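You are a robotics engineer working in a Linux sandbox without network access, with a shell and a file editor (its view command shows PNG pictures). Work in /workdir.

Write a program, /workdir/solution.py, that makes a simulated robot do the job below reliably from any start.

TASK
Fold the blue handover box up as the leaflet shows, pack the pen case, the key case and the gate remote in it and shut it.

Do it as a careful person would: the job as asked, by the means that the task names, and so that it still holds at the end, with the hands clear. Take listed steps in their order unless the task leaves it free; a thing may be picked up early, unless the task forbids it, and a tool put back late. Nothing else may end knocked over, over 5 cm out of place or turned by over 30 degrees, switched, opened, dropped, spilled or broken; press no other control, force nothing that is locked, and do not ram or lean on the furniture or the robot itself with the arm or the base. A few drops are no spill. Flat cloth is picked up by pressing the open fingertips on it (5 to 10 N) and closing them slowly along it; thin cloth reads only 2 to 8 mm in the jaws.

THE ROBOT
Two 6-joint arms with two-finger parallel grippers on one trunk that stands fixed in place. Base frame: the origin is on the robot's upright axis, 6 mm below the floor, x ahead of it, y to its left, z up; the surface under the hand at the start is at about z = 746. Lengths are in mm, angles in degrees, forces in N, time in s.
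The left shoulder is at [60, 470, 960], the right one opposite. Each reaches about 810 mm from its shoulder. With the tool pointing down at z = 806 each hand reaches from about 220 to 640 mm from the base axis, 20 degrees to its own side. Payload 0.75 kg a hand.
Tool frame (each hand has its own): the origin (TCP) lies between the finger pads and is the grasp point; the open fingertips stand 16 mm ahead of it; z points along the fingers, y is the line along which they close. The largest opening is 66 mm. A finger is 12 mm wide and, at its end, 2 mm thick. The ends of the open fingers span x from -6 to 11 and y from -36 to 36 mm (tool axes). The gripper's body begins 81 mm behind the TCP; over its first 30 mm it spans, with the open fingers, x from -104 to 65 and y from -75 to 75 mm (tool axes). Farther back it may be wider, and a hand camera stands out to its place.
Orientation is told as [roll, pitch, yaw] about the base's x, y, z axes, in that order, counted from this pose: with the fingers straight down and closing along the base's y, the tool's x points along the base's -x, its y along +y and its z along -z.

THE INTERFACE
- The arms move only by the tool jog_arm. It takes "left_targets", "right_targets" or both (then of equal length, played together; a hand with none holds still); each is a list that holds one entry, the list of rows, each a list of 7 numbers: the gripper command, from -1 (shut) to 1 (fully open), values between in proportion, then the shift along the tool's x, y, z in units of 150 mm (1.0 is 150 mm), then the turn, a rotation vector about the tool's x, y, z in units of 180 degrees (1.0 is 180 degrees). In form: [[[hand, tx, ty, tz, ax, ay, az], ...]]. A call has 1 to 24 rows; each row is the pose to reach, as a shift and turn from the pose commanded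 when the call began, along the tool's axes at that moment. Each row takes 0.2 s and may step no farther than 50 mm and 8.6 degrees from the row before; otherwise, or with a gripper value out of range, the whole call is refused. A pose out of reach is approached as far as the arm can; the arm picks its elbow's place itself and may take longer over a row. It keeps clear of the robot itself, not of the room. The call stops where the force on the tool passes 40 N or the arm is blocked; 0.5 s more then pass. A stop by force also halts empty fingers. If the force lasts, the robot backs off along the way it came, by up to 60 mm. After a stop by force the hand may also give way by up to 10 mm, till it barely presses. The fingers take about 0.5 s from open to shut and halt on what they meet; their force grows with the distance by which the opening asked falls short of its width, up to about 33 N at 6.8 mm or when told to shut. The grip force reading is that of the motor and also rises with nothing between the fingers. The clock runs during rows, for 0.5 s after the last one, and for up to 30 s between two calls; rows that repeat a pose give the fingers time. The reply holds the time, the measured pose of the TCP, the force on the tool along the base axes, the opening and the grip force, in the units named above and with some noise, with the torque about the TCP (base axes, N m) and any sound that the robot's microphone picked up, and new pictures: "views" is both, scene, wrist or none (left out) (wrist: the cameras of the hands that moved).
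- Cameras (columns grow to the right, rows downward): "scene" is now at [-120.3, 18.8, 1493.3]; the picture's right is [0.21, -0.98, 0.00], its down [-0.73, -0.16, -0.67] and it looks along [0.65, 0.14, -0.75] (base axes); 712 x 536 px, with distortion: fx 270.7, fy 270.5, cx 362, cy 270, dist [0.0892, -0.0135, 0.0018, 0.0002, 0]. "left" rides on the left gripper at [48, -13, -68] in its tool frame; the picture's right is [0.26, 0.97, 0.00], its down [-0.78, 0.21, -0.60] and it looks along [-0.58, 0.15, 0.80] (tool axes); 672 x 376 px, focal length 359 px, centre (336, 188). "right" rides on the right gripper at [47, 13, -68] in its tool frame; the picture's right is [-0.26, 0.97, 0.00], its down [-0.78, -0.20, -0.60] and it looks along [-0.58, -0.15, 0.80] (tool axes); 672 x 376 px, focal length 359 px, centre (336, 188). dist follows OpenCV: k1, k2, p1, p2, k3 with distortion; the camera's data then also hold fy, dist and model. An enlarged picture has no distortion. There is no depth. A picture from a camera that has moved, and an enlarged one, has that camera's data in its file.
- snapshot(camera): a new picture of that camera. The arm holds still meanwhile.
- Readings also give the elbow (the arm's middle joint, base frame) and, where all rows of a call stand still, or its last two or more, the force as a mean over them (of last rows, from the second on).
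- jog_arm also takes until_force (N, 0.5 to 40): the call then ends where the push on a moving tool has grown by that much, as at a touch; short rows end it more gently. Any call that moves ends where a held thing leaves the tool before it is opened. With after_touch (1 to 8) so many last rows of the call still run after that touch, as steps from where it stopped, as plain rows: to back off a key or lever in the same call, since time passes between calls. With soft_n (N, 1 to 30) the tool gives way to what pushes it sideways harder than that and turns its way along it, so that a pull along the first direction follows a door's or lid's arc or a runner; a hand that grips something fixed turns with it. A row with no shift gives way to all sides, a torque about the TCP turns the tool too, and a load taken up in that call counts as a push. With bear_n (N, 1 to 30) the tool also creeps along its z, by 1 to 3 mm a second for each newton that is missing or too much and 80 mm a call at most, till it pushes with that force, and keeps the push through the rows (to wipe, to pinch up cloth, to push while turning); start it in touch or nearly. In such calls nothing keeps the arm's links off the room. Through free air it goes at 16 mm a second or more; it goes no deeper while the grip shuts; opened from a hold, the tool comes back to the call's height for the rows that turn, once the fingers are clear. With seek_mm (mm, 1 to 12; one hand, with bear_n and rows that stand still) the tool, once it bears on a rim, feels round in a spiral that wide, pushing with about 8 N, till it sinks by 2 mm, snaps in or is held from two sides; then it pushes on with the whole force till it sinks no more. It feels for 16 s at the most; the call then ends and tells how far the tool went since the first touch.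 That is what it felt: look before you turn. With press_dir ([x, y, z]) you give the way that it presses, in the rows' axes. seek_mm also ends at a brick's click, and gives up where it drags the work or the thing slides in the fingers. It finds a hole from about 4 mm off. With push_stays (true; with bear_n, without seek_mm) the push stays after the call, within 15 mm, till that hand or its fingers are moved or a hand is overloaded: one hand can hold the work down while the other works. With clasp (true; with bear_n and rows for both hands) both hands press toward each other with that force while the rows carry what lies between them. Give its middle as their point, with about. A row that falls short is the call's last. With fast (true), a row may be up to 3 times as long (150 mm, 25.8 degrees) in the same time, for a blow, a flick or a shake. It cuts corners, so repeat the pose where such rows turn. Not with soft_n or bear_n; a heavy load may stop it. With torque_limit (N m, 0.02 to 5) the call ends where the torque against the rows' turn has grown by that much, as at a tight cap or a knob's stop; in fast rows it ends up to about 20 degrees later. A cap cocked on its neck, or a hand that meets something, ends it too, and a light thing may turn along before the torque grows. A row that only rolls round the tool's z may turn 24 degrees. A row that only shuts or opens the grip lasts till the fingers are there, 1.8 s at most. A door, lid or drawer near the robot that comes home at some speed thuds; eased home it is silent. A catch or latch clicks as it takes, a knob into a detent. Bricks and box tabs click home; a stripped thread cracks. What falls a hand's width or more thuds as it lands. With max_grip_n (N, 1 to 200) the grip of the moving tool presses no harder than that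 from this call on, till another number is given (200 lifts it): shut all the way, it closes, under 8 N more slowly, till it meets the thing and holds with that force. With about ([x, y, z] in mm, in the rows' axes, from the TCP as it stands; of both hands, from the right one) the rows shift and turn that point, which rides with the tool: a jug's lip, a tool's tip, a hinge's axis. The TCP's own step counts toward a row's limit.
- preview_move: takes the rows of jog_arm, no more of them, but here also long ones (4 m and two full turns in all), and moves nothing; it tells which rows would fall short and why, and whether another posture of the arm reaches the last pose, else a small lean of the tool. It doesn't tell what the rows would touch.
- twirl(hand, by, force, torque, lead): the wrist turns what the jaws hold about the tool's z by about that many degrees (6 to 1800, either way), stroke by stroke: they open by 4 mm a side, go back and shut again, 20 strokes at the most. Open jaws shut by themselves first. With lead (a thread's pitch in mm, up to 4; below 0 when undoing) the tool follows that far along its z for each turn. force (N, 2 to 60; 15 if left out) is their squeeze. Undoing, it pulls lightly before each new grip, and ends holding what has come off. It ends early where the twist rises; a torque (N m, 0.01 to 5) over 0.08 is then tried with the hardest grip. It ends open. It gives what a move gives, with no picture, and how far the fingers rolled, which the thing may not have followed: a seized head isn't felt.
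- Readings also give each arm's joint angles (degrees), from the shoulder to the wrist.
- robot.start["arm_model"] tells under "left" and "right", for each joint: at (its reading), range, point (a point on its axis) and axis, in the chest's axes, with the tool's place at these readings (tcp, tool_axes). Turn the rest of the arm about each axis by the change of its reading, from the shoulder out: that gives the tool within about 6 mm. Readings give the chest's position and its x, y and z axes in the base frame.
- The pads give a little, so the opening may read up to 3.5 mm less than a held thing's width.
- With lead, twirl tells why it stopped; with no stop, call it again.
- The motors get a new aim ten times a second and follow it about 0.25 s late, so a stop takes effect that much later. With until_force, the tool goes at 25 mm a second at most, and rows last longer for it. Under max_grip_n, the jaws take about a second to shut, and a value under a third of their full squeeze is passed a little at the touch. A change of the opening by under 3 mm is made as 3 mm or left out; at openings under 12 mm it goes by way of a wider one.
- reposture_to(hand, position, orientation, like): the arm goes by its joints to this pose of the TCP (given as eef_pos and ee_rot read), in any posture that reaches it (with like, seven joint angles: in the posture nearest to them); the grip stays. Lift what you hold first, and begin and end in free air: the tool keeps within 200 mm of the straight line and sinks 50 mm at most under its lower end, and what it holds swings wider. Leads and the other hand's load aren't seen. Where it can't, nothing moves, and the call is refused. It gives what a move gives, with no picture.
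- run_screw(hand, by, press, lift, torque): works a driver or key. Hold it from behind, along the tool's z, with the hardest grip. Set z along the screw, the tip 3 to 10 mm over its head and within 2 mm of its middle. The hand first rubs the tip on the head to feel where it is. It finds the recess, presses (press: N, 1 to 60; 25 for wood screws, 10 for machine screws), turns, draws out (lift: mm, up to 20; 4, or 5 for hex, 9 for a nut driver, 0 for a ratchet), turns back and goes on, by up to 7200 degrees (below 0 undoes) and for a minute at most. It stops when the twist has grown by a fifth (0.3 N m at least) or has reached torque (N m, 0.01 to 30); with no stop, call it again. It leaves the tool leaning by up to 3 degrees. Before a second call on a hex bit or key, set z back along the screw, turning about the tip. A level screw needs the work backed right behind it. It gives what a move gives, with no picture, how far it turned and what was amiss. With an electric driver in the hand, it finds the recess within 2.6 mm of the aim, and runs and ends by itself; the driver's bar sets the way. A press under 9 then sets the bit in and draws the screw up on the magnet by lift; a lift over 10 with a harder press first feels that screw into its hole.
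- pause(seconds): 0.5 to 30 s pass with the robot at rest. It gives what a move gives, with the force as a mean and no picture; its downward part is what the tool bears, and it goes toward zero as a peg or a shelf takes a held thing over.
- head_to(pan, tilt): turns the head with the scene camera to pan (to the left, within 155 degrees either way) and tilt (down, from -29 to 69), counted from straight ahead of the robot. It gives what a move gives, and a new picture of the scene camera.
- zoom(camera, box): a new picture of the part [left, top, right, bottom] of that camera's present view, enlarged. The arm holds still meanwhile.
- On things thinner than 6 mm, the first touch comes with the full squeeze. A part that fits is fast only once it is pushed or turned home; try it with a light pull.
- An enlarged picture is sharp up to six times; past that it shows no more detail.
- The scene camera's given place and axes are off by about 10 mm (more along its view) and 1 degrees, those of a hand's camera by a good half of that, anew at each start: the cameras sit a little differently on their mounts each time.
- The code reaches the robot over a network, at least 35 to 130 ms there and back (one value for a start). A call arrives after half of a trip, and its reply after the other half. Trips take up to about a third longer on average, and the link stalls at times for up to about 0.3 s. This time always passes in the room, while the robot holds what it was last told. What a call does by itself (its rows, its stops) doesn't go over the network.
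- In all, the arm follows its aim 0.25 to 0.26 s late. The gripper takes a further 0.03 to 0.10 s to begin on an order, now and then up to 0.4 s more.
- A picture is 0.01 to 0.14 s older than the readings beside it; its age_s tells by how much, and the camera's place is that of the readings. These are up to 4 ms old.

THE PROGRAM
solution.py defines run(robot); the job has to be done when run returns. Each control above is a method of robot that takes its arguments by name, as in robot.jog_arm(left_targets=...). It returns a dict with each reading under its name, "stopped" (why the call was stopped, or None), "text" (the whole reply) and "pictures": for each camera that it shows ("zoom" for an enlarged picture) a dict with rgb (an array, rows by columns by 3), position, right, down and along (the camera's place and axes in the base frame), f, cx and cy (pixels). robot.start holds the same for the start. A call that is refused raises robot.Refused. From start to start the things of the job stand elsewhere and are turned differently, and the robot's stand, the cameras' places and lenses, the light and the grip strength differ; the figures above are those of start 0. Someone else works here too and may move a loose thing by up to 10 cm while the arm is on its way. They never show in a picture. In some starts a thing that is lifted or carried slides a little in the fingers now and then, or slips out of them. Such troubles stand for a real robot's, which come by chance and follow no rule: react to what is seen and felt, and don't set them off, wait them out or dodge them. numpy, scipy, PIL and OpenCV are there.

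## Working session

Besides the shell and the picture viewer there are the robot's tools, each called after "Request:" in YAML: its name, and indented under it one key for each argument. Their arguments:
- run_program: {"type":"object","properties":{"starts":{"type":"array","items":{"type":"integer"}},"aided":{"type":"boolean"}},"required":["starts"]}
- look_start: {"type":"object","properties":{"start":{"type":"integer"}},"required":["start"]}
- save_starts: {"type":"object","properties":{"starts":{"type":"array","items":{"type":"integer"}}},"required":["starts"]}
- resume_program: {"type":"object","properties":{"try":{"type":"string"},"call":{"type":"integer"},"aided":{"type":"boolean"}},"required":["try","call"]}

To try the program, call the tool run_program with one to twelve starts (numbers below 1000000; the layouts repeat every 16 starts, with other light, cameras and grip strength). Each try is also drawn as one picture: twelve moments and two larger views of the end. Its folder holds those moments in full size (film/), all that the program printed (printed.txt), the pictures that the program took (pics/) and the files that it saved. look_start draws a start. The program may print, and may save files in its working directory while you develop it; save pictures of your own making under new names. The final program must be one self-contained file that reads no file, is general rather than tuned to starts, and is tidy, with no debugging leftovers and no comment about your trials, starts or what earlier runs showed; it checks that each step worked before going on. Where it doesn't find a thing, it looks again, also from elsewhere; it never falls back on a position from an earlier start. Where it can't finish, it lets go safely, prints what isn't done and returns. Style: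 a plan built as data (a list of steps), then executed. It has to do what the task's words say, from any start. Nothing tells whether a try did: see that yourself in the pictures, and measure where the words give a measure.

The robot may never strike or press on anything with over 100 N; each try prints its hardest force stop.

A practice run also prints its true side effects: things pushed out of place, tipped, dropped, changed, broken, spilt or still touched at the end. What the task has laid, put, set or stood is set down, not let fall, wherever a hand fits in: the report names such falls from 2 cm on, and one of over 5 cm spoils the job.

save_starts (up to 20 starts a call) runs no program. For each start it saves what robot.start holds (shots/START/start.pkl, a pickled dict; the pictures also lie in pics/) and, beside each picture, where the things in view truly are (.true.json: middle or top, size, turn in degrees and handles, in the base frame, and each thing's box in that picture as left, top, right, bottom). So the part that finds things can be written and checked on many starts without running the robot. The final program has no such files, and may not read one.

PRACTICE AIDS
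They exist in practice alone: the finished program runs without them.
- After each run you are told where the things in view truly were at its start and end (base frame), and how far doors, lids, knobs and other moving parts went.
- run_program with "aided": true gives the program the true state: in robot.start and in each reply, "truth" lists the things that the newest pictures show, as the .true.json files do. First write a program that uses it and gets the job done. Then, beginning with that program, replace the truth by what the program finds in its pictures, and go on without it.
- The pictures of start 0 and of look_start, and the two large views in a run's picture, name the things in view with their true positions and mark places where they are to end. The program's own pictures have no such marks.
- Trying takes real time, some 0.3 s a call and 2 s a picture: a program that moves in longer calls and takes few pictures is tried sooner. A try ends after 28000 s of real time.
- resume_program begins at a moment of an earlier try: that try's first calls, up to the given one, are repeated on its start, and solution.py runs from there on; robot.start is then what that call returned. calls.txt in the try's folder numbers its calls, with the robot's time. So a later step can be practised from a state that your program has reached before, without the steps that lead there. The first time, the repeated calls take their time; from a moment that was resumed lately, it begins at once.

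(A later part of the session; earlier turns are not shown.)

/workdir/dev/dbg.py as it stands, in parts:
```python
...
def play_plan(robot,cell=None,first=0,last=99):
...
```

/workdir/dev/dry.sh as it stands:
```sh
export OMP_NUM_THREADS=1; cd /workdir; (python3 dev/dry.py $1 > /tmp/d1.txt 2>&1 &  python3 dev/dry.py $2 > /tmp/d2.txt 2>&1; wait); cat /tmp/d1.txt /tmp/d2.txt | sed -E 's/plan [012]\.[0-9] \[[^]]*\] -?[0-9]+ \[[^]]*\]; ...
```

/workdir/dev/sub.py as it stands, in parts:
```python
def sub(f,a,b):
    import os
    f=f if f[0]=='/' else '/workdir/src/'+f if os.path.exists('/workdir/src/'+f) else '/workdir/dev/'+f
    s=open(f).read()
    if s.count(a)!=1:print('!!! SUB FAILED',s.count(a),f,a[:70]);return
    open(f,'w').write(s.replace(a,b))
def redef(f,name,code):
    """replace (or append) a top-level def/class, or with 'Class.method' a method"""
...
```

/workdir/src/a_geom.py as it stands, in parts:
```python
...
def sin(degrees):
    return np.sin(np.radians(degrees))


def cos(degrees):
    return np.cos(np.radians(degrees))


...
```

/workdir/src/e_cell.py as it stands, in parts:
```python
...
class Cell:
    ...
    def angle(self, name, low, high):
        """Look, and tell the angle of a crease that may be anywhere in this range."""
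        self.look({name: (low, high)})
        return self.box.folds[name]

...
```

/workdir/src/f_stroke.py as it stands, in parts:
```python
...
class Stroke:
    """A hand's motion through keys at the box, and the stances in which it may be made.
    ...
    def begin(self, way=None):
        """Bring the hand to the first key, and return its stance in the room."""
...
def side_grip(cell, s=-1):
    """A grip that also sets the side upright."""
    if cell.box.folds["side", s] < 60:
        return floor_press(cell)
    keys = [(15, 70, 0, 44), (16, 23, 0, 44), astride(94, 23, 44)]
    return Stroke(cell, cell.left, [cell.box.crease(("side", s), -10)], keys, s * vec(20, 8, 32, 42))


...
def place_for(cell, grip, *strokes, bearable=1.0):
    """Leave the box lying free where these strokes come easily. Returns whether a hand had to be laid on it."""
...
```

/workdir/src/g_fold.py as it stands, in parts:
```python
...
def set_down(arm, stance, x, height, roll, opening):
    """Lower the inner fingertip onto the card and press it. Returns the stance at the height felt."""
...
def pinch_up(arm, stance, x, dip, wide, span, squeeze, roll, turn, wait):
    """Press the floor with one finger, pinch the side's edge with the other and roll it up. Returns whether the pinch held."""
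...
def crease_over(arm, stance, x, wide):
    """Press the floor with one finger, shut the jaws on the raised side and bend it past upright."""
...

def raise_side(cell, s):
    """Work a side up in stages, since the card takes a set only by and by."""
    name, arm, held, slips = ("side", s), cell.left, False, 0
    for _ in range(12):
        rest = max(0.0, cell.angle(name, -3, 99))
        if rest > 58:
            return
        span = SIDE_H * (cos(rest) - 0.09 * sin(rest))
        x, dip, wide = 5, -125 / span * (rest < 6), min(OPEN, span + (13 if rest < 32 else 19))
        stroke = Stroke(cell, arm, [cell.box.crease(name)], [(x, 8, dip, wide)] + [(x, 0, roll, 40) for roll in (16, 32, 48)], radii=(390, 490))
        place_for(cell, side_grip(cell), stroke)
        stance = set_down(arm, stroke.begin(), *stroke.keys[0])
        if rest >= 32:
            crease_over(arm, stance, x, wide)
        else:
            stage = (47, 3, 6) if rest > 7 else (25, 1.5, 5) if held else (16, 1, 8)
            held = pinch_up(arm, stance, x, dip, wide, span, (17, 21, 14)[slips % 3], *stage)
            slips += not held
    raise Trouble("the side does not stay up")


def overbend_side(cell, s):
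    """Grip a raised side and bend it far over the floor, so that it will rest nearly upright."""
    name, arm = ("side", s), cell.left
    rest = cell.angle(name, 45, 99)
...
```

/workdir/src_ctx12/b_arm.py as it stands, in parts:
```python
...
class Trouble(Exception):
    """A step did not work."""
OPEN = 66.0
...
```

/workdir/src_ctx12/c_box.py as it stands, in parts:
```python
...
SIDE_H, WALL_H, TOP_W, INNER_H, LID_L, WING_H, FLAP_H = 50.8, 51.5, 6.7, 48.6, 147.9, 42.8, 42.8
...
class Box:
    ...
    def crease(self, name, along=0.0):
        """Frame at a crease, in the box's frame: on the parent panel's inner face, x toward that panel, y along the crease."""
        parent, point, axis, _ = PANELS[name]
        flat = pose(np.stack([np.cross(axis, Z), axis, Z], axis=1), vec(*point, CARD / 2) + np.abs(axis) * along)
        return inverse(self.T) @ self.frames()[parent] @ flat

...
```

```bash
cd /workdir && sed -n 1,54p src/g_fold.py; sed -n 130,362p src/g_fold.py; cat src/i_run.py
```

```text
# ---------------------------------------------------------------- folding

PRESS = 29.0


def set_down(arm, stance, x, height, roll, opening):
    """Lower the inner fingertip onto the card and press it. Returns the stance at the height felt."""
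    arm.follow(stance.path((x, height, roll, opening), (x, 8, roll, opening), spacing=6) + stance.path(
        *[(x, z, roll, opening) for z in (8, 4, 2, 0)], (x, 0, roll, opening, 18)))
    note(CELL[0], f'pressed {stance.roll(arm):.1f}', arm, stance.inner)  #DEV
    if stance.tip(arm)[2] > 9:
        raise Trouble("a finger came down on raised card")
    return stance.moved(shift(Z * np.clip(stance.tip(arm)[2], -4, 4)))


def pinch_up(arm, stance, x, dip, wide, span, squeeze, roll, turn, wait):
    """Press the floor with one finger, pinch the side's edge with the other and roll it up. Returns whether the pinch held."""
    lean = dip
    for _ in range(2 if dip else 1):
        arm.follow(stance.path(*[(x, 0, lean, wide, PRESS)] * 3))
        lean += np.clip(dip - stance.roll(arm), -1.2, 2)
        print('   dip', round(stance.roll(arm), 1), round(lean, 1), end='')  #DEV
    closing = stance.path((x, 0, lean, wide, PRESS), (x, 0, lean, span + x, PRESS))
    for goal in closing:
        goal.opening = span - 3.5
    arm.follow(closing, max_grip_n=squeeze)
    note(CELL[0], f'pinched {stance.roll(arm):.1f}', arm, stance.inner)  #DEV
    rolling = stance.path((x, 0, lean, arm.opening, PRESS, 3.5), (x, 0, roll, arm.opening, PRESS - roll / 6, 3))
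    for goal in rolling:
        goal.opening = arm.grip
    arm.follow(rolling, turn=turn)
    held = arm.reply[arm.side + "_finger_force"] > 2
    arm.hold(wait if held else 0.5)
    note(CELL[0], f'held {stance.roll(arm):.1f}', arm, stance.inner)  #DEV
    arm.ease(0.7, 0.45)
    arm.follow(stance.path((x, 0, roll, arm.opening, 8), (x, 0, roll - 9, wide, 2), (x, 3, 0, wide), (x, 8, 0, wide)))
    return held


def crease_over(arm, stance, x, wide):
    """Press the floor with one finger, shut the jaws on the raised side and bend it past upright."""
    arm.follow(stance.path((x, 0, 0, wide, 15), (x, 0, 0, 0, 15)), max_grip_n=200)
    note(CELL[0], 'shut', arm, stance.inner)  #DEV
    if arm.opening < 5:
        arm.follow(stance.path((x, 0, 0, 0, 15), (x, 0, 32, 0, 10)), turn=2.5)
        arm.hold(4)
        note(CELL[0], f'over {stance.roll(arm):.1f}', arm, stance.inner)  #DEV
        arm.follow(stance.path((x, 0, 32, 0, 10), (x, 0, 0, x, 3)))
    arm.follow(stance.path((x, 0, 0, x, 3), (x, 0, -3, x + 18), (x + 4, 12, -3, x + 26)))
    arm.move(shift(Z * 55) @ arm.target, pace=12)


    note(CELL[0], 'swept', arm, stance.inner)  #DEV
    arm.follow(stance.path(*[(*key[:4], 8) for key in keys[:1:-1]], spacing=5), turn=6)
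    arm.move(shift(Z * 65) @ arm.target, pace=12)


def turn_ear_in(cell, name, least, most):
    for count in range(6):
        cell.look({("side", name[1]): (60, 99), name: (-15, 120)})
        if cell.box.folds[name] > least - max(0, count - 2):
            return
        stroke = ear_stroke(cell, name, most)
        place_for(cell, side_grip(cell), stroke)
        sweep_ear(stroke)
    raise Trouble("the ear does not stay in")


def straighten_side(cell, s):
    cell.look({("side", s): (60, 99)})
    place_for(cell, side_grip(cell), side_grip(cell, s))
    Hold(side_grip(cell, s)).release()
    cell.look({("side", s): (60, 99)})


def beneath(angle, reach):
    """Key with the lower finger of the open, leaning hand under a panel that stands at this angle."""
    return -reach * cos(angle) + OPEN * cos(45), max(6, reach * sin(angle)) + OPEN * sin(45), -45, OPEN


def sweep_up(cell, arm, name, along, length, end, grip, lift):
    """One hand lifts the box, so that the other gets a finger under this panel and can swing it up."""
    reach = length - 22
    keys = [beneath(0, length + 13), beneath(0, reach + 4), beneath(1000 / reach, reach)]
    keys += [beneath(angle, reach) for angle in range(20, end + 1, 10)]
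    stroke = Stroke(cell, arm, [cell.box.crease(name, along)], keys, (0, 10, -10, 20, -20))
    hold = hold_for(cell, grip, stroke)
    stance = stroke.begin()
    hold.lift(*lift)
    arm.follow(stance.path(*keys[:3]))
    hold.press(-8 * Z)
    note(cell, 'under', arm, -stance.inner)  #DEV
    arm.follow(stance.path(*keys[2:], spacing=length / 38))
    arm.hold(8)
    note(cell, 'up', arm, -stance.inner)  #DEV
    arm.follow(stance.path(*keys[:4:-1], beneath(35, length + 22), spacing=length / 25))
    hold.press(0 * Z)


def raise_front(cell):
    for _ in range(4):
        if cell.angle("front", -3, 75) > 22:
            return
        sweep_up(cell, cell.right, "front", -55, 110, 70, side_grip(cell), (30, 0))
    raise Trouble("the front wall does not stay up")


def tucking(angle, roll, press):
    """Key with one finger outside the front wall and the other on the inner wall, which is bent down by this angle."""
    x, z = vec(3, 53) + 39 * vec(cos(angle), -sin(angle)) + CARD / 2 * vec(sin(angle), cos(angle))
    return x, z, roll, (x + 3) / cos(roll), press, 0


# The jaws bend the two creases of the wall's top, each in turn, against the floor.
BENDING = [(-62, 50, -45, 35), (-52, 33, -45, 18), *[(-55, 26, -38, 0)] * 4, *[(-58, 9, -22, 0)] * 4, (-48, 26, -30, 20),
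           *[(-42, 22, -35, 14)] * 3, *[(-44, 18, -35, 0)] * 4, (-47, 6, -18, 0, 3), (-47, 1, -5, 0, 6), (-47, 1, 16, 0, 7)]
UNBENDING = [(-45, 3, -15, 8), (-42, 20, -20, 22), (-50, 80, -25, 36), (-95, 85, -35, 10)]
# One finger pushes the front wall upright, while the other takes the inner wall over and down.
ROLLING = [(-90, 46, -35, 10, 0, 0), (-66, 46, -35, 20, 0, 0), (-50, 56, -35, 40, 1, 2.5), (-32, 62, -38, 55, 2, 3),
           (-6, 63, -42, 62, 3, 3.5), (5, 64, -43, 42, 2, 4), (20, 70, -43, 46, 1, 4), (29, 70, -42, 50, 1, 4),
           (35, 69, -42, 54, 2, 4), (39, 52, -28, 50, 10, 1), tucking(20, -20, 10), tucking(35, -15, 9),
           tucking(55, -8, 7), tucking(75, -3, 5), tucking(88, 0, 4)]
# An inner wall that hangs over already must not be pressed before the front wall stands.
ROLLING_AGAIN = [ROLLING[4], ROLLING[6], (35, 66, -42, 48, 2, 4), (39, 45, -28, 45, 5, 3)] + ROLLING[10:]
FRONT_CREASES = {"front": (0, 99), "top": (30, 60), "inner": (-60, 135)}


def anchor_for(cell, stroke):
    """Place the box for a stroke of the right hand, and hold its floor down with the left."""
    if cell.hold and not cell.hold.opening:
        if stroke.strains(cell.box.T[None]).min() < 1.5:
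            return
        cell.hold.release()
        cell.look()
    anchor = floor_press(cell, -30)
    place_for(cell, side_grip(cell), anchor, stroke)
    Hold(anchor).press(-26 * Z - 5 * cell.box.T[:3, 1])
    cell.look()


def bend_top(cell):
    arm = cell.right
    for _ in range(3):
        cell.look(FRONT_CREASES)
        if cell.box.folds["top"] + cell.box.folds["inner"] > 35:
            return
        entry = (*astride(cell.box.folds["front"], 118, 45)[:2], -45, 45)
        frames = [cell.box.crease("front", along) for along in (-10, -40, -60)]
        stroke = Stroke(cell, arm, frames, [entry] + BENDING, (-25, -15, -33), twists=(0, 0.6))
        anchor_for(cell, stroke)
        stance = stroke.begin()
        arm.follow(stance.path(*stroke.keys, spacing=2.5), max_grip_n=200)
        arm.hold(9)
        note(cell, 'bent', arm, stance.inner)  #DEV
        arm.follow(stance.path(BENDING[-1], *UNBENDING, spacing=4))
    raise Trouble("the wall's top takes no crease")


def roll_over(arm, stance, keys):
    """Follow the keys one by one, and correct the push by how far the fingertip lags or runs ahead."""
    extra = np.zeros(6)
    for last, key in zip(keys, keys[1:]):
        arm.follow(stance.path(last + extra, key + extra, spacing=2.5), max_grip_n=200)
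        note(CELL[0], f'rolled {key[0] - 79:.0f},{key[1] + 1.5:.0f} x{extra[5]:.1f}', arm, stance.inner)  #DEV
        lag = (key[0] - stance.tip(arm)[0]) / arm.compliance(stance.frame[:3, 0])
        extra[5] = max(-1.5, extra[5] + np.clip(0.8 * lag, -1.5, 1.5))


def work_down(arm, stance):
    """Squeeze the doubled wall, and rock the jaws down it till they have dragged its tabs into the slots."""
    clamp(arm, 26)
    arm.hold(3)
    T, tip = arm.tool, arm.tip()
    for count in range(7):
        press = min(20, 8 + 6 * count) if count < 3 or arm.opening < 10 else 10
        arm.follow([Goal(about(tip, T[:3, 1], rock) @ T, 0, -Z * press) for rock in (0, 8, -8, 8, -8, 0)])
        note(CELL[0], f'rocked {press}', arm)  #DEV
        if arm.clicks or stance.tip(arm)[2] < 3:
            break
    arm.unload()


def seat_tabs(arm, stance):
    """Get the tabs into their slots, with a fresh grip if need be, and press them home by the wall's top."""
    for count in range(3):
        if count:
            arm.jaws(15, 3)
            arm.move(stance.pose(11, 18, 0, 15))
        work_down(arm, stance)
        if arm.clicks:
            break
    arm.jaws(26, 3)
    note(CELL[0], 'opened', arm)  #DEV
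    arm.move(stance.pose(16.5, 64, 0, 26))
    arm.move(stance.pose(6, 62, 0, 0), 0)
    arm.settle(1)
    arm.follow(stance.path((6, 62, 0, 0), (6, 54, 0, 0), (6, 53.5, 0, 0, 24), spacing=2))
    arm.hold(4)
    note(CELL[0], 'top', arm)  #DEV
    arm.unload()
    arm.move(stance.pose(6, 70, 0, 0))


def lock_front(cell):
    """The left hand holds the floor down, while the right rolls the inner wall over the front ears."""
    cell.look(FRONT_CREASES)
    arm, folds = cell.right, cell.box.folds
    keys = ROLLING_AGAIN if folds["front"] > 35 and folds["top"] + folds["inner"] > 90 else ROLLING
    stroke = Stroke(cell, arm, [cell.box.crease("front", -20)], keys, (-25, -15, -35, -40), (1,), (1, 1.35, 0.65))
    anchor_for(cell, stroke)
    if folds["front"] > 82:
        stance = stroke.stances[stroke.easiest()].moved(cell.box.T)
        approach(cell, arm, stance.pose(24, 66, 0, 36), 36)
        arm.move(stance.pose(24, 16, 0, 36))
    else:
        stance, arm.clicks = stroke.begin(), 0
        roll_over(arm, stance, keys)
    seat_tabs(arm, stance)
    cell.park(arm)
    cell.hold.release()
    cell.look(FRONT_CREASES)
    if not arm.clicks or cell.box.folds["front"] < 82:
        raise Trouble("the front wall has not locked")
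    cell.box = cell.box.folded(dict.fromkeys([*FRONT_CREASES, *itertools.product(("side", "front ear"), (-1, 1))], 90))


def raise_back(cell):
    for _ in range(4):
        cell.look({"back": (-3, 75), "lid": (-6, 60)})
        if cell.box.folds["back"] > 30:
            return
        sweep_up(cell, cell.left, "back", 0, 242, 90, front_grip(cell), (26, 3))
    raise Trouble("the back wall does not stay up")


def turning_stroke(cell, name, along, reach, end, pitches, back):
    rest = cell.box.folds[name]
    keys = [astride(rest, reach, 36)] + [astride(angle, reach, 0) for angle in np.linspace(rest, end, 10)]
    return Stroke(cell, cell.left, [cell.box.crease(name, along)], keys, pitches, back=back)


def turn_panel(stroke, reach, sprung):
    """Grip a panel, bend it about its crease, and let go of it at the angle to which it will spring back."""
    arm, stance = stroke.arm, stroke.begin()
    clamp(arm)
    arm.follow(stance.path(*stroke.keys[1:], spacing=5.1), turn=5.5)
    arm.hold(8)
    note(CELL[0], 'turned', arm)  #DEV
    arm.follow(stance.path(*[astride(angle, reach, 0) for angle in np.linspace(stroke.keys[-1][2] + 90, sprung, 13)], spacing=6), turn=6)
    arm.jaws(26, 3)
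    arm.withdraw(-1.6 * stroke.back[2, 3])


def fold_wing(cell, s):
    """Grip a wing by its end and bend it nearly onto the lid, so that it will rest square to it."""
    name, end = ("wing", s), 153.0
    for _ in range(5):
        cell.look({"back": (21, 66), "flap": (-27, 6), name: (-6, 111)})
        rest = cell.box.folds[name]
        if rest > 86:
            return
        end += 3 * (rest > 70)
        stroke = turning_stroke(cell, name, 250, 27, end, (s * 72, s * 66, s * 77), 60)
        hold_for(cell, front_grip(cell), stroke)
        turn_panel(stroke, 27, 90)
    raise Trouble("the wing does not stay in")


FLAP_REST = 63.0


def fold_flap(cell):
    """Bend the flap so far that it goes into the box, yet springs against the front wall and holds the lid shut."""
    end = 108.0
    for count in range(5):
        cell.look({"back": (21, 66), "flap": (-27, 105)})
        rest = cell.box.folds["flap"]
        if rest > FLAP_REST - 7:
            return
        end += min(15, FLAP_REST - rest) * (count > 0 and rest > 30)
        stroke = turning_stroke(cell, "flap", 0, 18, end, (0, 12, -12, 24, -24), 40)
        place_for(cell, front_grip(cell), stroke)
        cell.park(cell.right)
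        turn_panel(stroke, 18, FLAP_REST)
    raise Trouble("the flap does not stay in")


# ---------------------------------------------------------------- the plan

PLAN = [
    ("find the flat blank", find_the_blank),
    ("find the tray and the leaflet's stand", map_the_table),
    ("calibrate the left hand", calibrate, "left"),
    ("calibrate the right hand", calibrate, "right"),
    ("raise the box's left side", raise_side, -1),
    ("crease the left side well", overbend_side, -1),
    ("raise the box's right side", raise_side, 1),
    ("crease the right side well", overbend_side, 1),
    ("turn in the left back ear", turn_ear_in, ("back ear", -1), 84, 152),
    ("turn in the left front ear", turn_ear_in, ("front ear", -1), 80, 146),
    ("turn in the right front ear", turn_ear_in, ("front ear", 1), 80, 146),
    ("turn in the right back ear", turn_ear_in, ("back ear", 1), 84, 152),
    ("set the right side upright again", straighten_side, 1),
    ("raise the front wall", raise_front),
    ("crease the front wall's top", bend_top),
    ("roll the inner wall over into its slots", lock_front),
    ("square the left back ear", turn_ear_in, ("back ear", -1), 83, 146),
    ("square the right back ear", turn_ear_in, ("back ear", 1), 83, 146),
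    ("raise the back wall", raise_back),
    ("fold in the lid's left wing", fold_wing, -1),
    ("fold in the lid's right wing", fold_wing, 1),
    ("fold in the lid's flap", fold_flap),
    ("pack the pen case", pack, PEN_CASE),
    ("pack the key case", pack, KEY_CASE),
    ("pack the gate remote", pack, REMOTE),
    ("see that all three lie in the box", pack, PEN_CASE, KEY_CASE, REMOTE),
    ("shut the lid", shut_lid),
]


def let_go(cell):
    """Free both hands from whatever they hold or touch, and take them away."""
    cell.hold = None
    for arm in sorted(cell.arms, key=lambda arm: -arm.tip()[2]):
        for _ in range(3):
            try:
                arm.recover()
                if arm.tip()[2] < cell.table + 220:
                    if arm.grip == 0 and arm.opening > 25:
                        arm.move(shift(Z * (cell.table + 12 - arm.tip()[2])) @ arm.target, pace=5)
                    arm.jaws(min(OPEN, arm.opening + 12), 3)
                    arm.withdraw(60)
                cell.park(arm)
                break
            except (Trouble, cell.robot.Refused) as trouble:
                print(f"While letting go: {trouble}")


def carry_out(cell, what, step, *arguments):
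    """Do one step of the plan, beginning it afresh after trouble. Returns whether it is done."""
    for _ in range(6):
        try:
            step(cell, *arguments)
            return True
        except (Trouble, cell.robot.Refused) as trouble:
            print(f"While trying to {what}: {trouble}")
            troubled(cell)  #DEV
            let_go(cell)
    return False


def run(robot):
    cell = Cell(robot)
    for number, entry in enumerate(PLAN):
        if not carry_out(cell, *entry):
            print("Not done:", "; ".join(what for what, *_ in PLAN[number:]))
            return
    print("The box is folded, packed and shut.")
```

```bash
cd /workdir && cat src/h_pack.py; ls runs | tail -12; ls runs/091_start2; cat dev/exp_pinch.py
```

```text
# ---------------------------------------------------------------- packing

class Item:
    """A thing to pack. Its frame lies under its middle, with x across it and y along it."""

    def __init__(self, name, width, length, height, corner, spot, coloured):
        self.name, self.width, self.coloured = name, width, coloured
        core = block(*np.outer(vec(width - 1, length - 1, height) / 2 - corner, (-1, 1)))
        self.solid = rounded(core, corner) + Z * height / 2
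        self.spot = pose(spin(Z * 90), (*spot, CARD / 2))

    def fit(self, view, white, T, span, turns, cell, share):
        """Score and pose of the best match within span of a pose, turned from it by one of turns."""
        votes = 2.0 * binary_fill_holes(self.coloured(*view.colours(white))) - 1
        return outline_fit(view, votes, [self.solid], T[:3, 3], span, cell, heading(T[:, 0]) + np.array(turns), 12, share)


PEN_CASE = Item("pen case", 36, 135, 20, 2, (0, 29), lambda hue, sat, light: (hue > -25) & (hue < 10) & (sat > 0.15))
KEY_CASE = Item("key case", 38, 74, 20, 6, (-41, -24), lambda hue, sat, light: (hue > 10) & (hue < 22) & (sat > 0.35))
REMOTE = Item("gate remote", 36, 66, 18, 5, (43, -24), lambda hue, sat, light: (sat < 0.25) & (light < 0.62))


def resting(cell, T):
    """This pose set down on what is under it: the box's floor, the tray or the table."""
    in_box = (np.abs(apply(inverse(cell.box.T), T[:3, 3])[:2]) < (SIDE_X, WALL_Y)).all()
    on_tray = outside(cell.obstacles["tray"], T[:3, 3]) < 0
    return shift(Z * (cell.table + (CARD if in_box else TRAY_FLOOR * on_tray) - T[2, 3])) @ T


def sight_item(cell, item, view, camera, T, span, share=1.0):
    """Pose of an item of which a picture shows this share within span of this pose, or None."""
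    T = item.fit(view, cell.white[camera], resting(cell, T), span, range(-90, 90, 5), 2.5, share)[1]
    score, T = item.fit(view, cell.white[camera], resting(cell, T), 10, range(-5, 6), 1.0, share)
    sighted(cell, item, view, camera, score, T)  #DEV
    return resting(cell, T) if score > 0.55 else None


def sight_from_head(cell, item, T, span):
    view = cell.close_up(T[:3, 3] + block(*[(-span - 60, span + 60)] * 2, (0, 25)))
    return sight_item(cell, item, view, "scene", T, span)


def sight_from_hand(cell, arm, item, T, span, share=1.0):
    view = cell.hand_view(arm)
    view.hide([finger[:12] for finger in arm.hand_parts(arm.tool, arm.opening)[:2]])
    return sight_item(cell, item, view, arm.side, T, span, share)


def sightings(cell, item):
    """Looks for an item, one after the other: in the box, on the tray, all round them, then with a hand's camera."""
    yield sight_from_head(cell, item, cell.box.T, 75)
    yield sight_from_head(cell, item, cell.tray, 100)
    between = blend(cell.tray, cell.box.T, 0.3)
    yield sight_from_head(cell, item, between, 300)
    for centre in (cell.tray, cell.box.T):
        for T in survey_poses(cell, cell.right, centre[:3, 3])[:2]:
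            cell.go(cell.right, T, OPEN, 90)
            yield sight_from_hand(cell, cell.right, item, centre, 200)


def find_item(cell, item):
    cell.park(*cell.arms)
    cell.look()
    for T in sightings(cell, item):
        if T is not None:
            return T
    raise Trouble(f"the {item.name} was not found")


def handling(cell, arm, item, frame, roll, pitch, inner):
    """Stroke down to an item that lies in this frame, and up again."""
    wide = item.width + 12
    tilted = frame @ pose(spin(Y * roll), (0, 0, 6 + abs(roll) / 7))
    stroke = Stroke(cell, arm, [tilted], [(wide / 2, z, 0, wide) for z in (64, 0, 64)], (pitch,), (inner,))
    card, T = cell.box.raised_points(), cell.box.T @ stroke.poses[0, 2]
    room = min(np.vstack(arm.hand_parts(T, wide)[2:])[:, 2].min() - cell.table - 25, arm.clearance(card, T))
    stroke.bias += 3 * max(0, -arm.clearance(card, T, item.width)) + shortfall(room) + abs(roll) / 12 + abs(pitch) / 80
    return stroke


class Transfer:
    """The ways in which either hand can take an item, by its long sides, from a pose to its spot in the box."""

    def __init__(self, cell, item, T):
        self.cell, self.item, self.T, self.ways = cell, item, T, []
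        for arm, *lean in itertools.product(cell.arms, (0, 11, -11, 20, -20), (0, 14, -14, 27, -27, 40, -40), (1, -1)):
            strain = handling(cell, arm, item, inverse(cell.box.T) @ T, *lean).strains(cell.box.T[None]).min()
            for spot in (item.spot, item.spot @ pose(spin(Z * 180))) if strain < 12 else ():
                putting = handling(cell, arm, item, spot, *lean)
                putting.bias += strain
                if putting.bias < 15:
                    self.ways.append((putting, spot))
        if not self.ways:
            raise Trouble(f"the {item.name} lies out of reach")

    def strains(self, places):
        return np.hstack([putting.strains(places) for putting, _ in self.ways])

    def check_held(self, arm):
        if abs(arm.opening - self.item.width) > 8:
            raise Trouble(f"the {self.item.name} is not in the hand")

    def pick(self, arm, grip, sure):
        """Take the item, unless the hand's camera shows it elsewhere and its place is not sure. Returns whether it is taken."""
        cell, item = self.cell, self.item
        cell.go(arm, shift(Z * 30) @ self.T @ grip, item.width + 20, 45)
        arm.settle()
        seen = sight_from_hand(cell, arm, item, self.T, 10, 0.4)
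        miss = np.zeros(3) if seen is None else (inverse(self.T) @ seen)[:3, 3]
        if not sure and (seen is None or norm(miss) > 14):
            return False
        down = self.T @ shift(X * np.clip(miss[0], -12, 12)) @ grip
        arm.follow([Goal(shift(Z * height) @ down, arm.grip) for height in (22, 0)], pace=5)
        arm.settle(2, 2)
        arm.jaws(0, 6, max_grip_n=22)
        note(cell, 'picked', arm)  #DEV
        arm.move(shift(Z * 15) @ down)
        self.check_held(arm)
        return True

    def put(self, arm, down):
        self.cell.go(arm, shift(Z * 60) @ down, 0, 66)
        arm.settle()
        self.check_held(arm)
        arm.follow([Goal(shift(Z * 8) @ down, 0), Goal(shift(Z * 3) @ down, 0), Goal(down, 0), Goal(down, 0, -3 * Z)])
        note(self.cell, 'put', arm)  #DEV
        arm.follow([Goal(down, 0)] + [Goal(down, self.item.width + 10)] * 3)
        arm.move(shift(Z * 60) @ down)

    def make(self, sure):
        putting, spot = self.ways[self.strains(self.cell.box.T[None]).argmin()]
        print('  transfer', putting.stances[0].pitch, putting.stances[0].inner, self.strains(self.cell.box.T[None]).min().round(1), putting.arm.side, round(np.degrees(np.arcsin(putting.stances[0].frame[2, 0]))))  #DEV
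        if self.pick(putting.arm, inverse(spot) @ putting.poses[0, 2], sure):
            self.put(putting.arm, self.cell.box.T @ putting.poses[0, 2])


def pack(cell, *items):
    for item in items:
        tried_at = np.inf
        for _ in range(7):
            T = find_item(cell, item)
            miss = inverse(cell.box.T @ item.spot) @ T
            if np.abs(miss[:2, 3]).max() < 9 and abs(wrap(heading(miss[:, 0]), 180)) < 9:
                break
            transfer = Transfer(cell, item, T)
            if not place_for(cell, front_grip(cell), transfer, bearable=3):
                transfer.make(sure=norm(T[:3, 3] - tried_at) < 5)
                tried_at = T[:3, 3]
        else:
            raise Trouble(f"the {item.name} does not lie in its place")


# ---------------------------------------------------------------- shutting

def behind_lid(back, lid, reach, roll=-45, opening=0, press=0):
    """Key with a fingertip on the outside of the lid, this far from its hinge, for these angles of back wall and lid."""
    x, z = WALL_H * vec(-cos(back), sin(back)) + astride(back + lid, reach, -CARD)[:2]
    return x, z, roll, opening, press


def spanning(lid, press=3, gap=1):
    """Key with one fingertip on the lid, which stands at this angle, and the other this far behind the back wall."""
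    return behind_lid(90, lid, 57, -np.degrees(np.arccos((57 * sin(lid) + 1 + gap) / OPEN)), OPEN, press)


LOW_HAND = -62
# A finger lies flat across the front wall's top; its sharp tip would dig into the card.
STEADYING = [(14, 72, LOW_HAND, 0), (14, 58, LOW_HAND, 0), (14, 52.5, LOW_HAND, 0), (14, 52.5, LOW_HAND, 0, 15)]
# The push that bends the flap straight down, counted from its crease, and the room that it leaves between the hands.
PUSHING = np.array([(x, z, LOW_HAND, 0, 0, push) for x, z, push in ((-42, -14, 0), (-19, -14, 1), (-11, -20, 3), (-2, -22, 4))])
TUCKED_GAP = 143.0


def tuck_flap(cell, front, rear):
    """Push the flap in against the left hand, and take it down into the box with both hands."""
    left, right = cell.arms
    x, _, z = rear.tip(left)
    box = cell.box.folded({"back": 90, "lid": np.clip(heading(vec(z - WALL_H, x)), 64, 78)})
    x, _, z = (inverse(front.frame) @ box.T @ box.crease("flap"))[:3, 3]
    keys = PUSHING + (x, z, 0, 0, 0, 0)
    right.move(front.pose(*keys[0]))
    right.settle()
    note(cell, f'ready {box.folds["lid"]:.1f}', right)  #DEV
    right.follow(front.path(*keys))
    key = keys[-1]
    for _ in range(5):
        slack = (left.tip(-rear.inner) - right.tip()) @ cell.box.T[:3, 1] - TUCKED_GAP
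        note(cell, f'pushed {slack:.1f}', right)  #DEV
        if not 2 < abs(slack) < 30:
            break
        key[0] += np.clip(1.5 * slack, -6, 8)
        right.follow(front.path(key, key), pace=3)
    if slack > 8:
        raise Trouble("the flap does not give")
    for lid, key in zip((71, 75, 80), np.linspace(key, (key[0] - 5, 57, *key[2:]), 4)[1:]):
        right.follow(front.path(key, key), pace=3)
        left.follow(rear.path(spanning(lid - 4), spanning(lid), spacing=1.5))
        note(cell, 'lowered', right)  #DEV
    right.ease(0.5, 0)
    right.withdraw(45)


def swing_lid_shut(cell):
    """The right hand keeps the box from sliding while the left brings the lid over; then it tucks the flap in."""
    left, right = cell.arms
    back, lid = cell.box.folds["back"] - 14, min(60, cell.box.folds["lid"])
    # A lid that is creased already is pushed near its hinge, or the wings would jam on the back ears.
    reach, over = 124 - 1.6 * max(0, lid), spanning(64, gap=7)
    upright = (90, lid, reach, -45 + lid / 4, OPEN, 0)
    raising = [behind_lid(*key) for key in ((back, lid, 190), *np.linspace((back, lid, reach, -45, 0, 0), upright, 7),
                                            *np.linspace(upright, (90, 64, 57, *over[2:]), 8)[1:])]
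    at_lid = Stroke(cell, left, [cell.box.crease("back")], raising + [spanning(67), spanning(90)], (0, 10, -10))
    at_flap = Stroke(cell, right, [cell.box.crease("front")], STEADYING + [(-45, 90, LOW_HAND, 0)], (0, -10, 10, -20, -30))
    place_for(cell, front_grip(cell), at_lid, at_flap)
    front, rear = at_flap.easiest(), at_lid.easiest()
    if back + cell.box.folds["lid"] < 138:
        right.follow(at_flap.begin(front).path(*STEADYING))
        note(cell, 'steadied', right)  #DEV
        left.follow(at_lid.begin(rear).path(*raising, spacing=5))
        note(cell, 'raised', left, at_lid.stances[rear].inner)  #DEV
        left.settle(2, 2)
        note(cell, 'settled', left, at_lid.stances[rear].inner)  #DEV
        right.unload()
        note(cell, 'unloaded', right)  #DEV
        right.move(shift(Z * 4) @ right.target, pace=2)
        note(cell, 'lifted', right)  #DEV
        right.withdraw(80)
        note(cell, 'away', left, at_lid.stances[rear].inner)  #DEV
    else:
        approach(cell, right, cell.box.T @ at_flap.poses[front, -1], 0)
        approach(cell, left, cell.box.T @ at_lid.poses[rear, -3], OPEN)
    rear = at_lid.stances[rear].moved(cell.box.T)
    left.follow(rear.path(over, spanning(67)))
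    note(cell, 'spanned', left, rear.inner)  #DEV
    tuck_flap(cell, at_flap.stances[front].moved(cell.box.T), rear)
    left.follow(rear.path(spanning(80), spanning(90), spacing=2))
    if rear.tip(left)[2] < 60:
        left.follow(rear.path(spanning(90), spanning(90, 16)))
        left.hold(10)
    note(cell, 'pressed', left, rear.inner)  #DEV
    left.unload()
    left.withdraw(60)
    cell.park(right, left)


def shut_lid(cell):
    cell.obstacles["tray"] = planes_of(apply(cell.tray, EMPTY_TRAY))
    for _ in range(4):
        cell.look({"back": (21, 99), "lid": (-6, 105)})
        if cell.box.folds["back"] + cell.box.folds["lid"] > 174:
            return
        swing_lid_shut(cell)
        cell.box = cell.box.folded({"back": 88, "lid": 92})
    raise Trouble("the lid does not stay shut")
088_start14
088_start2
088_start5
088_start6
088_start7
088_start8
089_start10
090_start10
091_start10
091_start2
091_start3
091_start6
calls.txt
film
film.png
log.txt
my
pics
printed.txt
servo.pkl
solution.py
state_0.pkl
state_1.pkl
state_2.pkl
state_3.pkl
def trial(cell,s,squeeze,rolls,pitch=0,yaw=0,x=5,press=PRESS,push=3.5,extra=0):
    name,arm=('side',s),cell.left;r=cell.robot
    rest=max(0,cell.angle(name,-3,99));span=SIDE_H;dip=-125/span;wide=min(OPEN,span+8+x)
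    stroke = Stroke(cell, arm, [cell.box.crease(name)@pose(spin(Z*yaw))], [(x, 8, dip, wide)] + [(x, 0, roll, 40) for roll in (16,)], (pitch,),(1,),radii=(390, 490))
    stance = set_down(arm, stroke.begin(), *stroke.keys[0]);lean=dip
    for _ in range(2):
        arm.follow(stance.path(*[(x, 0, lean, wide, press)] * 3));lean += np.clip(dip - stance.roll(arm), -1.2, 2)
    closing = stance.path((x, 0, lean, wide, press), (x, 0, lean, span + x, press))
    for goal in closing:goal.opening = span - 3.5
    arm.follow(closing, max_grip_n=squeeze);w=arm.opening
    def st():return f"r{stance.roll(arm):.1f} A{r.folds[name]:.1f} w{arm.opening} g{arm.reply['left_finger_force']:.0f}"
    print('TRIAL',s,squeeze,'p',pitch,'y',yaw,'e',extra,f'z{arm.tip(1)[2]-cell.table:.1f}',st());last=lean
    for roll in [lean-extra]*(extra>0)+list(rolls):
        g=stance.path((x,0,last,w,press,push),(x,0,roll,w,press,push));last=roll
        for goal in g:goal.opening=arm.grip
        arm.follow(g,turn=1);print('  T',st())
        if arm.reply['left_finger_force']<2:break
    arm.ease(0.7, 0.45)
    arm.follow(stance.path((x, 0, last, arm.opening, 8), (x, 0, max(0,last - 9), wide, 2), (x, 3, 0, wide), (x, 8, 0, wide)))
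    print('  T rest',r.folds[name])
def trials(cell,L):
    for a,k in L:
        try:
            place_for(cell,side_grip(cell),Stroke(cell, cell.left, [cell.box.crease(('side',a[0]))], [(5, 0, roll, 40) for roll in (0,16, 32, 48)], radii=(390, 490)))
            trial(cell,*a,**k)
        except Trouble as e:print('T',e);let_go(cell)
```

```bash
cd /workdir && grep -n "plan" runs/091_start2/log.txt | head; awk 'NR>=1' runs/091_start2/log.txt | grep -v '^SAVED\|^   cpu' | grep -n -m1 -A14 "  plan" | cut -c1-220; cat dev/dbg.py | head -150
```

```text
27:  plan 0.4 [371. 197.] 13 [0.0, 0.0]
37:  plan 0.4 [374. 198.] 13 [0.0, 0.0]
47:  plan 0.4 [378. 200.] 13 [0.0, 0.0]
64:  plan 0.2 [388. 180.] 13 [0.0, 0.0]
74:  plan 0.2 [382. 179.] 14 [0.0, 0.0]
84:  plan 0.3 [389. 190.] 16 [0.0, 0.0]
94:  plan 0.3 [381. 187.] 16 [0.0, 0.0]
104:  plan 0.4 [389. 187.] 17 [0.0, 0.0]
114:  plan 0.4 [380. 182.] 17 [0.0, 0.0]
124:  plan 0.5 [377. 181.] 18 [0.0, 0.0]
19:  plan 0.4 [371. 197.] 13 [0.0, 0.0]
20-  stroke left 0 1 0 0.0
21-[61 119s] look FAILED 476/485 [404. 183.] 13 
22-T the box was moved
23-[68 132s] look  564/573 [404. 183.] 13 L=0.7
24-  stroke left 5 1 0 0.0
25-[72 142s] pressed -2.3 tip [-89.2   3.7   3.4] F [ 0.6  1.5 22.3] w 63.6 0.5 box[413, 182, 741],14,t0 
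26-TRIAL -1 13 p 5 y 0 e 0 z4.8 r-2.6 A0.0 w54.8 g12
27-  T r10.0 A13.7 w54.2 g13
28-  T rest 0.0
29-  plan 0.4 [374. 198.] 13 [0.0, 0.0]
30-  stroke left 0 1 0 0.0
31-[80 157s] look FAILED 484/493 [408. 185.] 13 
32-T the box was moved
33-[87 170s] look  572/581 [408. 185.] 13 L=0.5
import sys,pickle,time,glob
np.set_printoptions(suppress=True,linewidth=220,precision=1)
TN={'left side':('side',-1),'right side':('side',1),'left front ear':('front ear',-1),'right front ear':('front ear',1),'left back ear':('back ear',-1),'right back ear':('back ear',1),'front wall':'front','wall top':'top','inner wall':'inner','back wall':'back','lid':'lid','lid flap':'flap','left lid wing':('wing',-1),'right lid wing':('wing',1)}
SH={('side',-1):'L',('side',1):'R',('front ear',-1):'LF',('front ear',1):'RF',('back ear',-1):'LB',('back ear',1):'RB','front':'F','top':'T','inner':'I','back':'B','lid':'lid','flap':'flap',('wing',-1):'LW',('wing',1):'RW'}
VERBOSE=0
class Spy:
    """Development wrapper: logs extra reply text, keeps the newest truth."""
    def __init__(s,robot):
        s._r=robot;s.start=robot.start;s.Refused=robot.Refused;s.n=0;s.folds={};s.seen={};s.box=None;s.clock=0;s.things={};s._truth(robot.start)
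        sys.stdout=open('log.txt','w',buffering=1)
    def _truth(s,r):
        if r.get('truth'):
            s.seen={TN[t['name'][18:]]:t['now'] for t in r['truth'] if t['name'][18:] in TN};s.folds.update(s.seen)
            s.things.update({t['name']:t for t in r['truth']});s.box=s.things.get('blue handover box')
    def __getattr__(s,k):
        def f(**kw):
            r=getattr(s._r,k)(**kw);s.n+=1;s._truth(r);s.clock=r.get('clock',s.clock)
            if k in('jog_arm','reposture_to','pause'):
                for l in r['text'].split('\n'):
                    if not l.startswith(('left_','right_','chest','head','clock','left joints','right joints','stops so far')):print('  TXT',s.n,l[:260])
            return r
        return f
    def tr(s,all=False):
        if not s.box:return ''
        old=s.__dict__.setdefault('old',{});ks=[k for k in SH if k in s.folds and (all or abs(s.folds[k]-old.get(k,0))>.9)];old.update({k:s.folds[k] for k in ks})
        return f"box{[int(v) for v in s.box['centre']]},{s.box['yaw']:.0f},t{s.box['tilt']} "+' '.join(f"{SH[k]}{'=' if k in s.seen else '~'}{s.folds[k]:.1f}" for k in ks)
def note(cell,tag,arm=None,finger=0,pic=None):
    r=cell.robot;arm=arm or cell.left;B=inverse(cell.box.T)
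    if pic and 'w' in pic: draw(cell,cell.hand_view(arm),tag)
    if pic and 's' in pic: draw(cell,cell.close_up(apply(cell.box.T,[(x,y,z) for x in(-130,130) for y in ((-140,140) if 'l' not in pic else (-100,300)) for z in (0,70 if 'h' not in pic else 200)])),tag)
    if pic and 'o' in pic:
        o=cell.left if arm is cell.right else cell.right;v=View(r.start['pictures'].get(o.side) or dict(rgb=np.zeros((2,2,3)),f=359,cx=336,cy=188),o.tool@o.mount);c=v.project(arm.tip(-finger));k=70
        draw(cell,View(r.zoom(camera=o.side,box=[int(v) for v in np.clip([c[0]-k,c[1]-k*.6,c[0]+k,c[1]+k*.6],0,[672,376]*2)])['pictures']['zoom'],v.T),tag)
    print(f'[{r.n} {r.clock:.0f}s] {tag}','tip',apply(B,arm.tip(finger)),'F',B[:3,:3]@arm.force,'w',arm.opening,arm.reply[arm.side+'_finger_force'],r.tr())
CELL=[None]
import io
class _P(pickle.Pickler):
    def persistent_id(s,o):
        if isinstance(o,Spy):return 'robot'
        if isinstance(o,type) and globals().get(o.__name__) is o and o.__name__ in('Cell','Arm','Box','Hold','Stroke','Stance'):return o.__name__
def save(cell,tag):
    r=cell.robot
    with open(f'state_{tag}.pkl','wb') as f:_P(f).dump((cell,r.n,r.folds,r.things))
    print(f'SAVED {tag} at call {r.n}')
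def load(robot,path):
    class U(pickle.Unpickler):
        def persistent_load(s,k):return robot if k=='robot' else globals()[k]
    cell,n,f,t=U(open('/workdir/runs/'+path,'rb')).load();robot.n=n;robot.folds={**f,**robot.folds};robot.things={**t,**robot.things};CELL[0]=cell
    if 'left_eef_pos' in robot.start:cell.left.hear(robot.start)
    cell.obstacles.update({arm.side: planes_of(SHOULDER + arm.shoulder) for arm in cell.arms})
    return cell
def troubled(cell):
    r=cell.robot;r.troubles=r.__dict__.get('troubles',0)+1;note(cell,'trouble',None,0,'slh')
    if r.troubles>MAXT:raise Exception('too many troubles')
MAXT=12
def sighted(cell,item,view,camera,score,T):
    import os;os.makedirs('my',exist_ok=True);r=cell.robot;im=np.ascontiguousarray(view.picture['rgb'][...,::-1])
    cv2.polylines(im,[cv2.convexHull(view.project(apply(T,item.solid)).astype(np.int32))],True,(0,255,0),1)
    name=f"my/{r.n:04d}_item";pickle.dump((view.picture,view.T,view.hidden>0,item.name,cell.white[camera],T),open(name+'.pkl','wb'));cv2.imwrite(name+'.png',im)
    t=r.things.get(item.name);L=inverse(cell.box.T)@T
    print(f'[{r.n}] sight',item.name,camera,round(score,2),*((T[:3,3],round(wrap(heading(T[:,1]),180)),'inbox',L[:2,3],'true',t and (np.add(t['centre'],cell.right.base).round(),t['yaw'])) if score>.35 else ()))
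def play_plan(robot,cell=None,first=0,last=99):
    cell=CELL[0]=cell or Cell(robot)
    for i,e in enumerate(PLAN):
        if first<=i<=last:
            t=time.process_time();print(f'== {i}',e[0])
            ok=carry_out(cell,*e);print(f'   cpu {time.process_time()-t:.0f} clock {robot.clock:.0f}',robot.tr())
            if not ok:print('NOT DONE');return
            save(cell,str(i))
    print('ALL DONE',robot.tr(1))
def draw(cell,view,tag,box=None):
    import os;os.makedirs('my',exist_ok=True);r=cell.robot;box=box or cell.box
    name=f"my/{r.n:03d}_{tag.replace(' ','_')}";pickle.dump((view.picture,view.T,box.T,box.folds,r.folds,r.box,[(a.tool,a.opening,a.joints()) for a in(cell.left,cell.right)]),open(name+'.pkl','wb'))
    im=np.ascontiguousarray(view.picture['rgb'][...,::-1])
    for T,o in zip(box.frames().values(),OUTLINES):
        for a,b in zip(o,np.roll(o,-1,0)):
            n=int(norm(b-a)/5)+2
            for p in view.project(apply(T,np.c_[np.linspace(a,b,n),np.full(n,1.5)])):
                if np.abs(p).max()<2000:cv2.circle(im,(int(p[0]*8),int(p[1]*8)),4,(0,255,255),-1,cv2.LINE_AA,3)
    cv2.imwrite(name+'.png',im)
def servo_log(a,options):
    with open('servo.pkl','ab') as f:
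        q=a.joints();P,A,T=a.links(q);F=a.force;M=np.array(a.reply[a.side+'_torque'])
        pickle.dump(dict(n=a.robot.n,side=a.side,cmd=a.angles(a.command),q=q,aim=a.aim,way=a.way,load=a.load(q),tau=np.cross(A,T[:3,3]-P)@F/1000+A@M,F=F,M=M,opt=options,stopped=a.reply['stopped']),f)
def experiment(f):
    def run(robot):
        robot=Spy(robot)
        try: f(robot)
        except Exception:
            import traceback;print(traceback.format_exc()[-700:])
        robot.head_to(pan=120,tilt=0)
    return run
def true_box(things,folds):
    """Box from truth (pivots and centre), in the true base frame."""
    b=things['blue handover box'];P=[(None,vec(0,0,0),b['centre'])]
    for t in things.values():
        k=TN.get(t['name'][18:])
        if k in('front','back','top','inner','lid','flap') or k and k[0]=='side':P.append((PANELS[k][0],vec(*PANELS[k][1],0),t['pivot']))
        if k:P.append((k,vec(*(OUTLINES[NAMES.index(k)].min(0)+OUTLINES[NAMES.index(k)].max(0))/2,0),t['centre']))
    mk=lambda x:Box(pose(spin(Z*x[3]),x[:3])).folded(folds)
    def f(x):
        F=mk(x).frames();return np.concatenate([apply(F[k or 'floor'],p)-q for k,p,q in P]+[[x[3]-b['yaw']]])
    return mk(least_squares(f,[*b['centre'],b['yaw']],loss='soft_l1',f_scale=.5).x)
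def sync(cell,show=True):
    r=cell.robot;r.things={};r.snapshot(camera='scene');fixB(r);tb=true_box(r.things,r.folds)
    if not hasattr(cell,'W'):cell.W=cell.box.T@inverse(tb.T)
    T=cell.W@tb.T;T[2,3]=cell.box.T[2,3];cell.box=Box(T,tb.folds)
    if show:print(f'[{r.n}] sync',r.tr())
def fixB(r):
    t=r.things.get('blue handover box lid')
    if t and 'back' not in r.seen:
        c=spin(Z*-r.box['yaw'])@(np.array(t['centre'])-r.box['centre']);L=r.folds['lid']
        r.folds['back']=round(heading(vec(c[1]-79,c[2]))-heading(vec(51.5+74*cos(L),74*sin(L))),1)
def paint(v,box):
    im=np.ascontiguousarray(v.picture['rgb'][...,::-1])
    e=Edges(v,box);m=e.misses(4)
    for p,k in zip(e.pixels[::2],m[::2]):cv2.circle(im,(int(p[0]*8),int(p[1]*8)),6,(0,255,0) if abs(k)<1.8 else (0,0,255),-1,cv2.LINE_AA,3)
    return im
def looked(cell,view,box,loose,seen):
    import os;os.makedirs('my',exist_ok=True);r=cell.robot;e=Edges(view,box);g=np.abs(e.misses(3))<1.8
    name=f"my/{r.n:04d}";pickle.dump((view.picture,view.T,view.hidden>0,cell.box.T,cell.box.folds,loose,dict(r.folds)),open(name+'.pkl','wb'));cv2.imwrite(name+'.png',paint(view,box))
    if loose is None and seen:return
    print(f'[{r.n} {r.clock:.0f}s] look','' if seen else 'FAILED',f'{g.sum()}/{len(g)}',box.T[:2,3].round(),round(heading(box.T[:,0])),' '.join(f"{SH[k]}={box.folds[k]:.1f}"+(f"({r.folds[k]:.1f})" if k in r.seen else '') for k in SH if k in (loose or ()) or k in r.seen and abs(r.folds[k]-box.folds[k])>5 or abs(box.folds[k]-cell.box.folds[k])>3))
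def which(robot,paths):
    class U(pickle.Unpickler):
        def persistent_load(s,k):return robot if k=='robot' else globals()[k]
    def d(p):
        r=U(open('/workdir/runs/'+p,'rb')).load()[0].left.reply
        return sum(norm(np.subtract(r[k],robot.start[k])) for k in('left_eef_pos','right_eef_pos','clock') if k in robot.start)
    return min(paths,key=d)
def resume(robot,*items):
    """items: (run, step, last)"""
    P={f'{r}/state_{s}.pkl':(s,l) for r,s,l in items};p=which(robot,P);print('RESUME',p)
    play_plan(robot,load(robot,p),P[p][0]+1,P[p][1])
```

```bash
cd /workdir && cp -r src src_ctx13 && bash dev/ed.sh <<'E'
sub('g_fold.py','''def raise_side(cell, s):''','''# Lean and squeeze of the hand, tried in turn when the pinch pops off the card's edge: for a raised side, and for a flat one.
PINCHES = [(0, 17), (0, 21), (0, 14)], [(0, 17), (8, 14), (-8, 14), (0, 14), (8, 17), (-8, 17)]


def raise_side(cell, s):''')
redef('g_fold.py','raise_side','''def raise_side(cell, s):
    """Work a side up in stages, since the card takes a set only by and by."""
    name, arm, held = ("side", s), cell.left, False
    pinches = [list(choices) for choices in PINCHES]
    for _ in range(12):
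        rest = max(0.0, cell.angle(name, -3, 99))
        if rest > 58:
            return
        span, flat = SIDE_H * (cos(rest) - 0.09 * sin(rest)), bool(rest < 6)
        pitch, squeeze = pinches[flat][0]
        x, dip, wide = 5, -125 / span * flat, min(OPEN, span + (13 if rest < 32 else 19))
        keys = [(x, 8, dip, wide)] + [(x, 0, roll, 40) for roll in (16, 32, 48)]
        stroke = Stroke(cell, arm, [cell.box.crease(name)], keys, (pitch,), radii=(390, 490))
        place_for(cell, side_grip(cell), stroke)
        stance = set_down(arm, stroke.begin(), *keys[0])
        if rest >= 32:
            crease_over(arm, stance, x, wide)
            continue
        stage = (47, 3, 6) if rest > 7 else (25, 1.5, 5) if held else (16, 1, 8)
        held = pinch_up(arm, stance, x, dip, wide, span, squeeze, *stage)
        if not held:
            pinches[flat].append(pinches[flat].pop(0))
    raise Trouble("the side does not stay up")
''')
E
bash dev/mk.sh <<'E'
@experiment
def run(robot): play_plan(robot)
E
timeout 500 bash dev/dry.sh "0" "3" 2>&1 | tail -12 | cut -c1-200
```

```text
##### 0 [459. 181.] -7 tray [ 466. -174.]
4 raise_side 1s stroke left 8 -1 0 0.8; 
6 raise_side 2s stroke left 8 -1 0 0.1; 
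10 turn_ear_in 2s  stroke left 0 1 0 1.3; 
calls 388 clock 1114
##### 3 [361. 154.] 25 tray [ 375. -201.]
4 raise_side 1s stroke left 8 1 0 0.0; 
6 raise_side 2s stroke left 8 -1 0 0.0; 
calls 389 clock 1103
```

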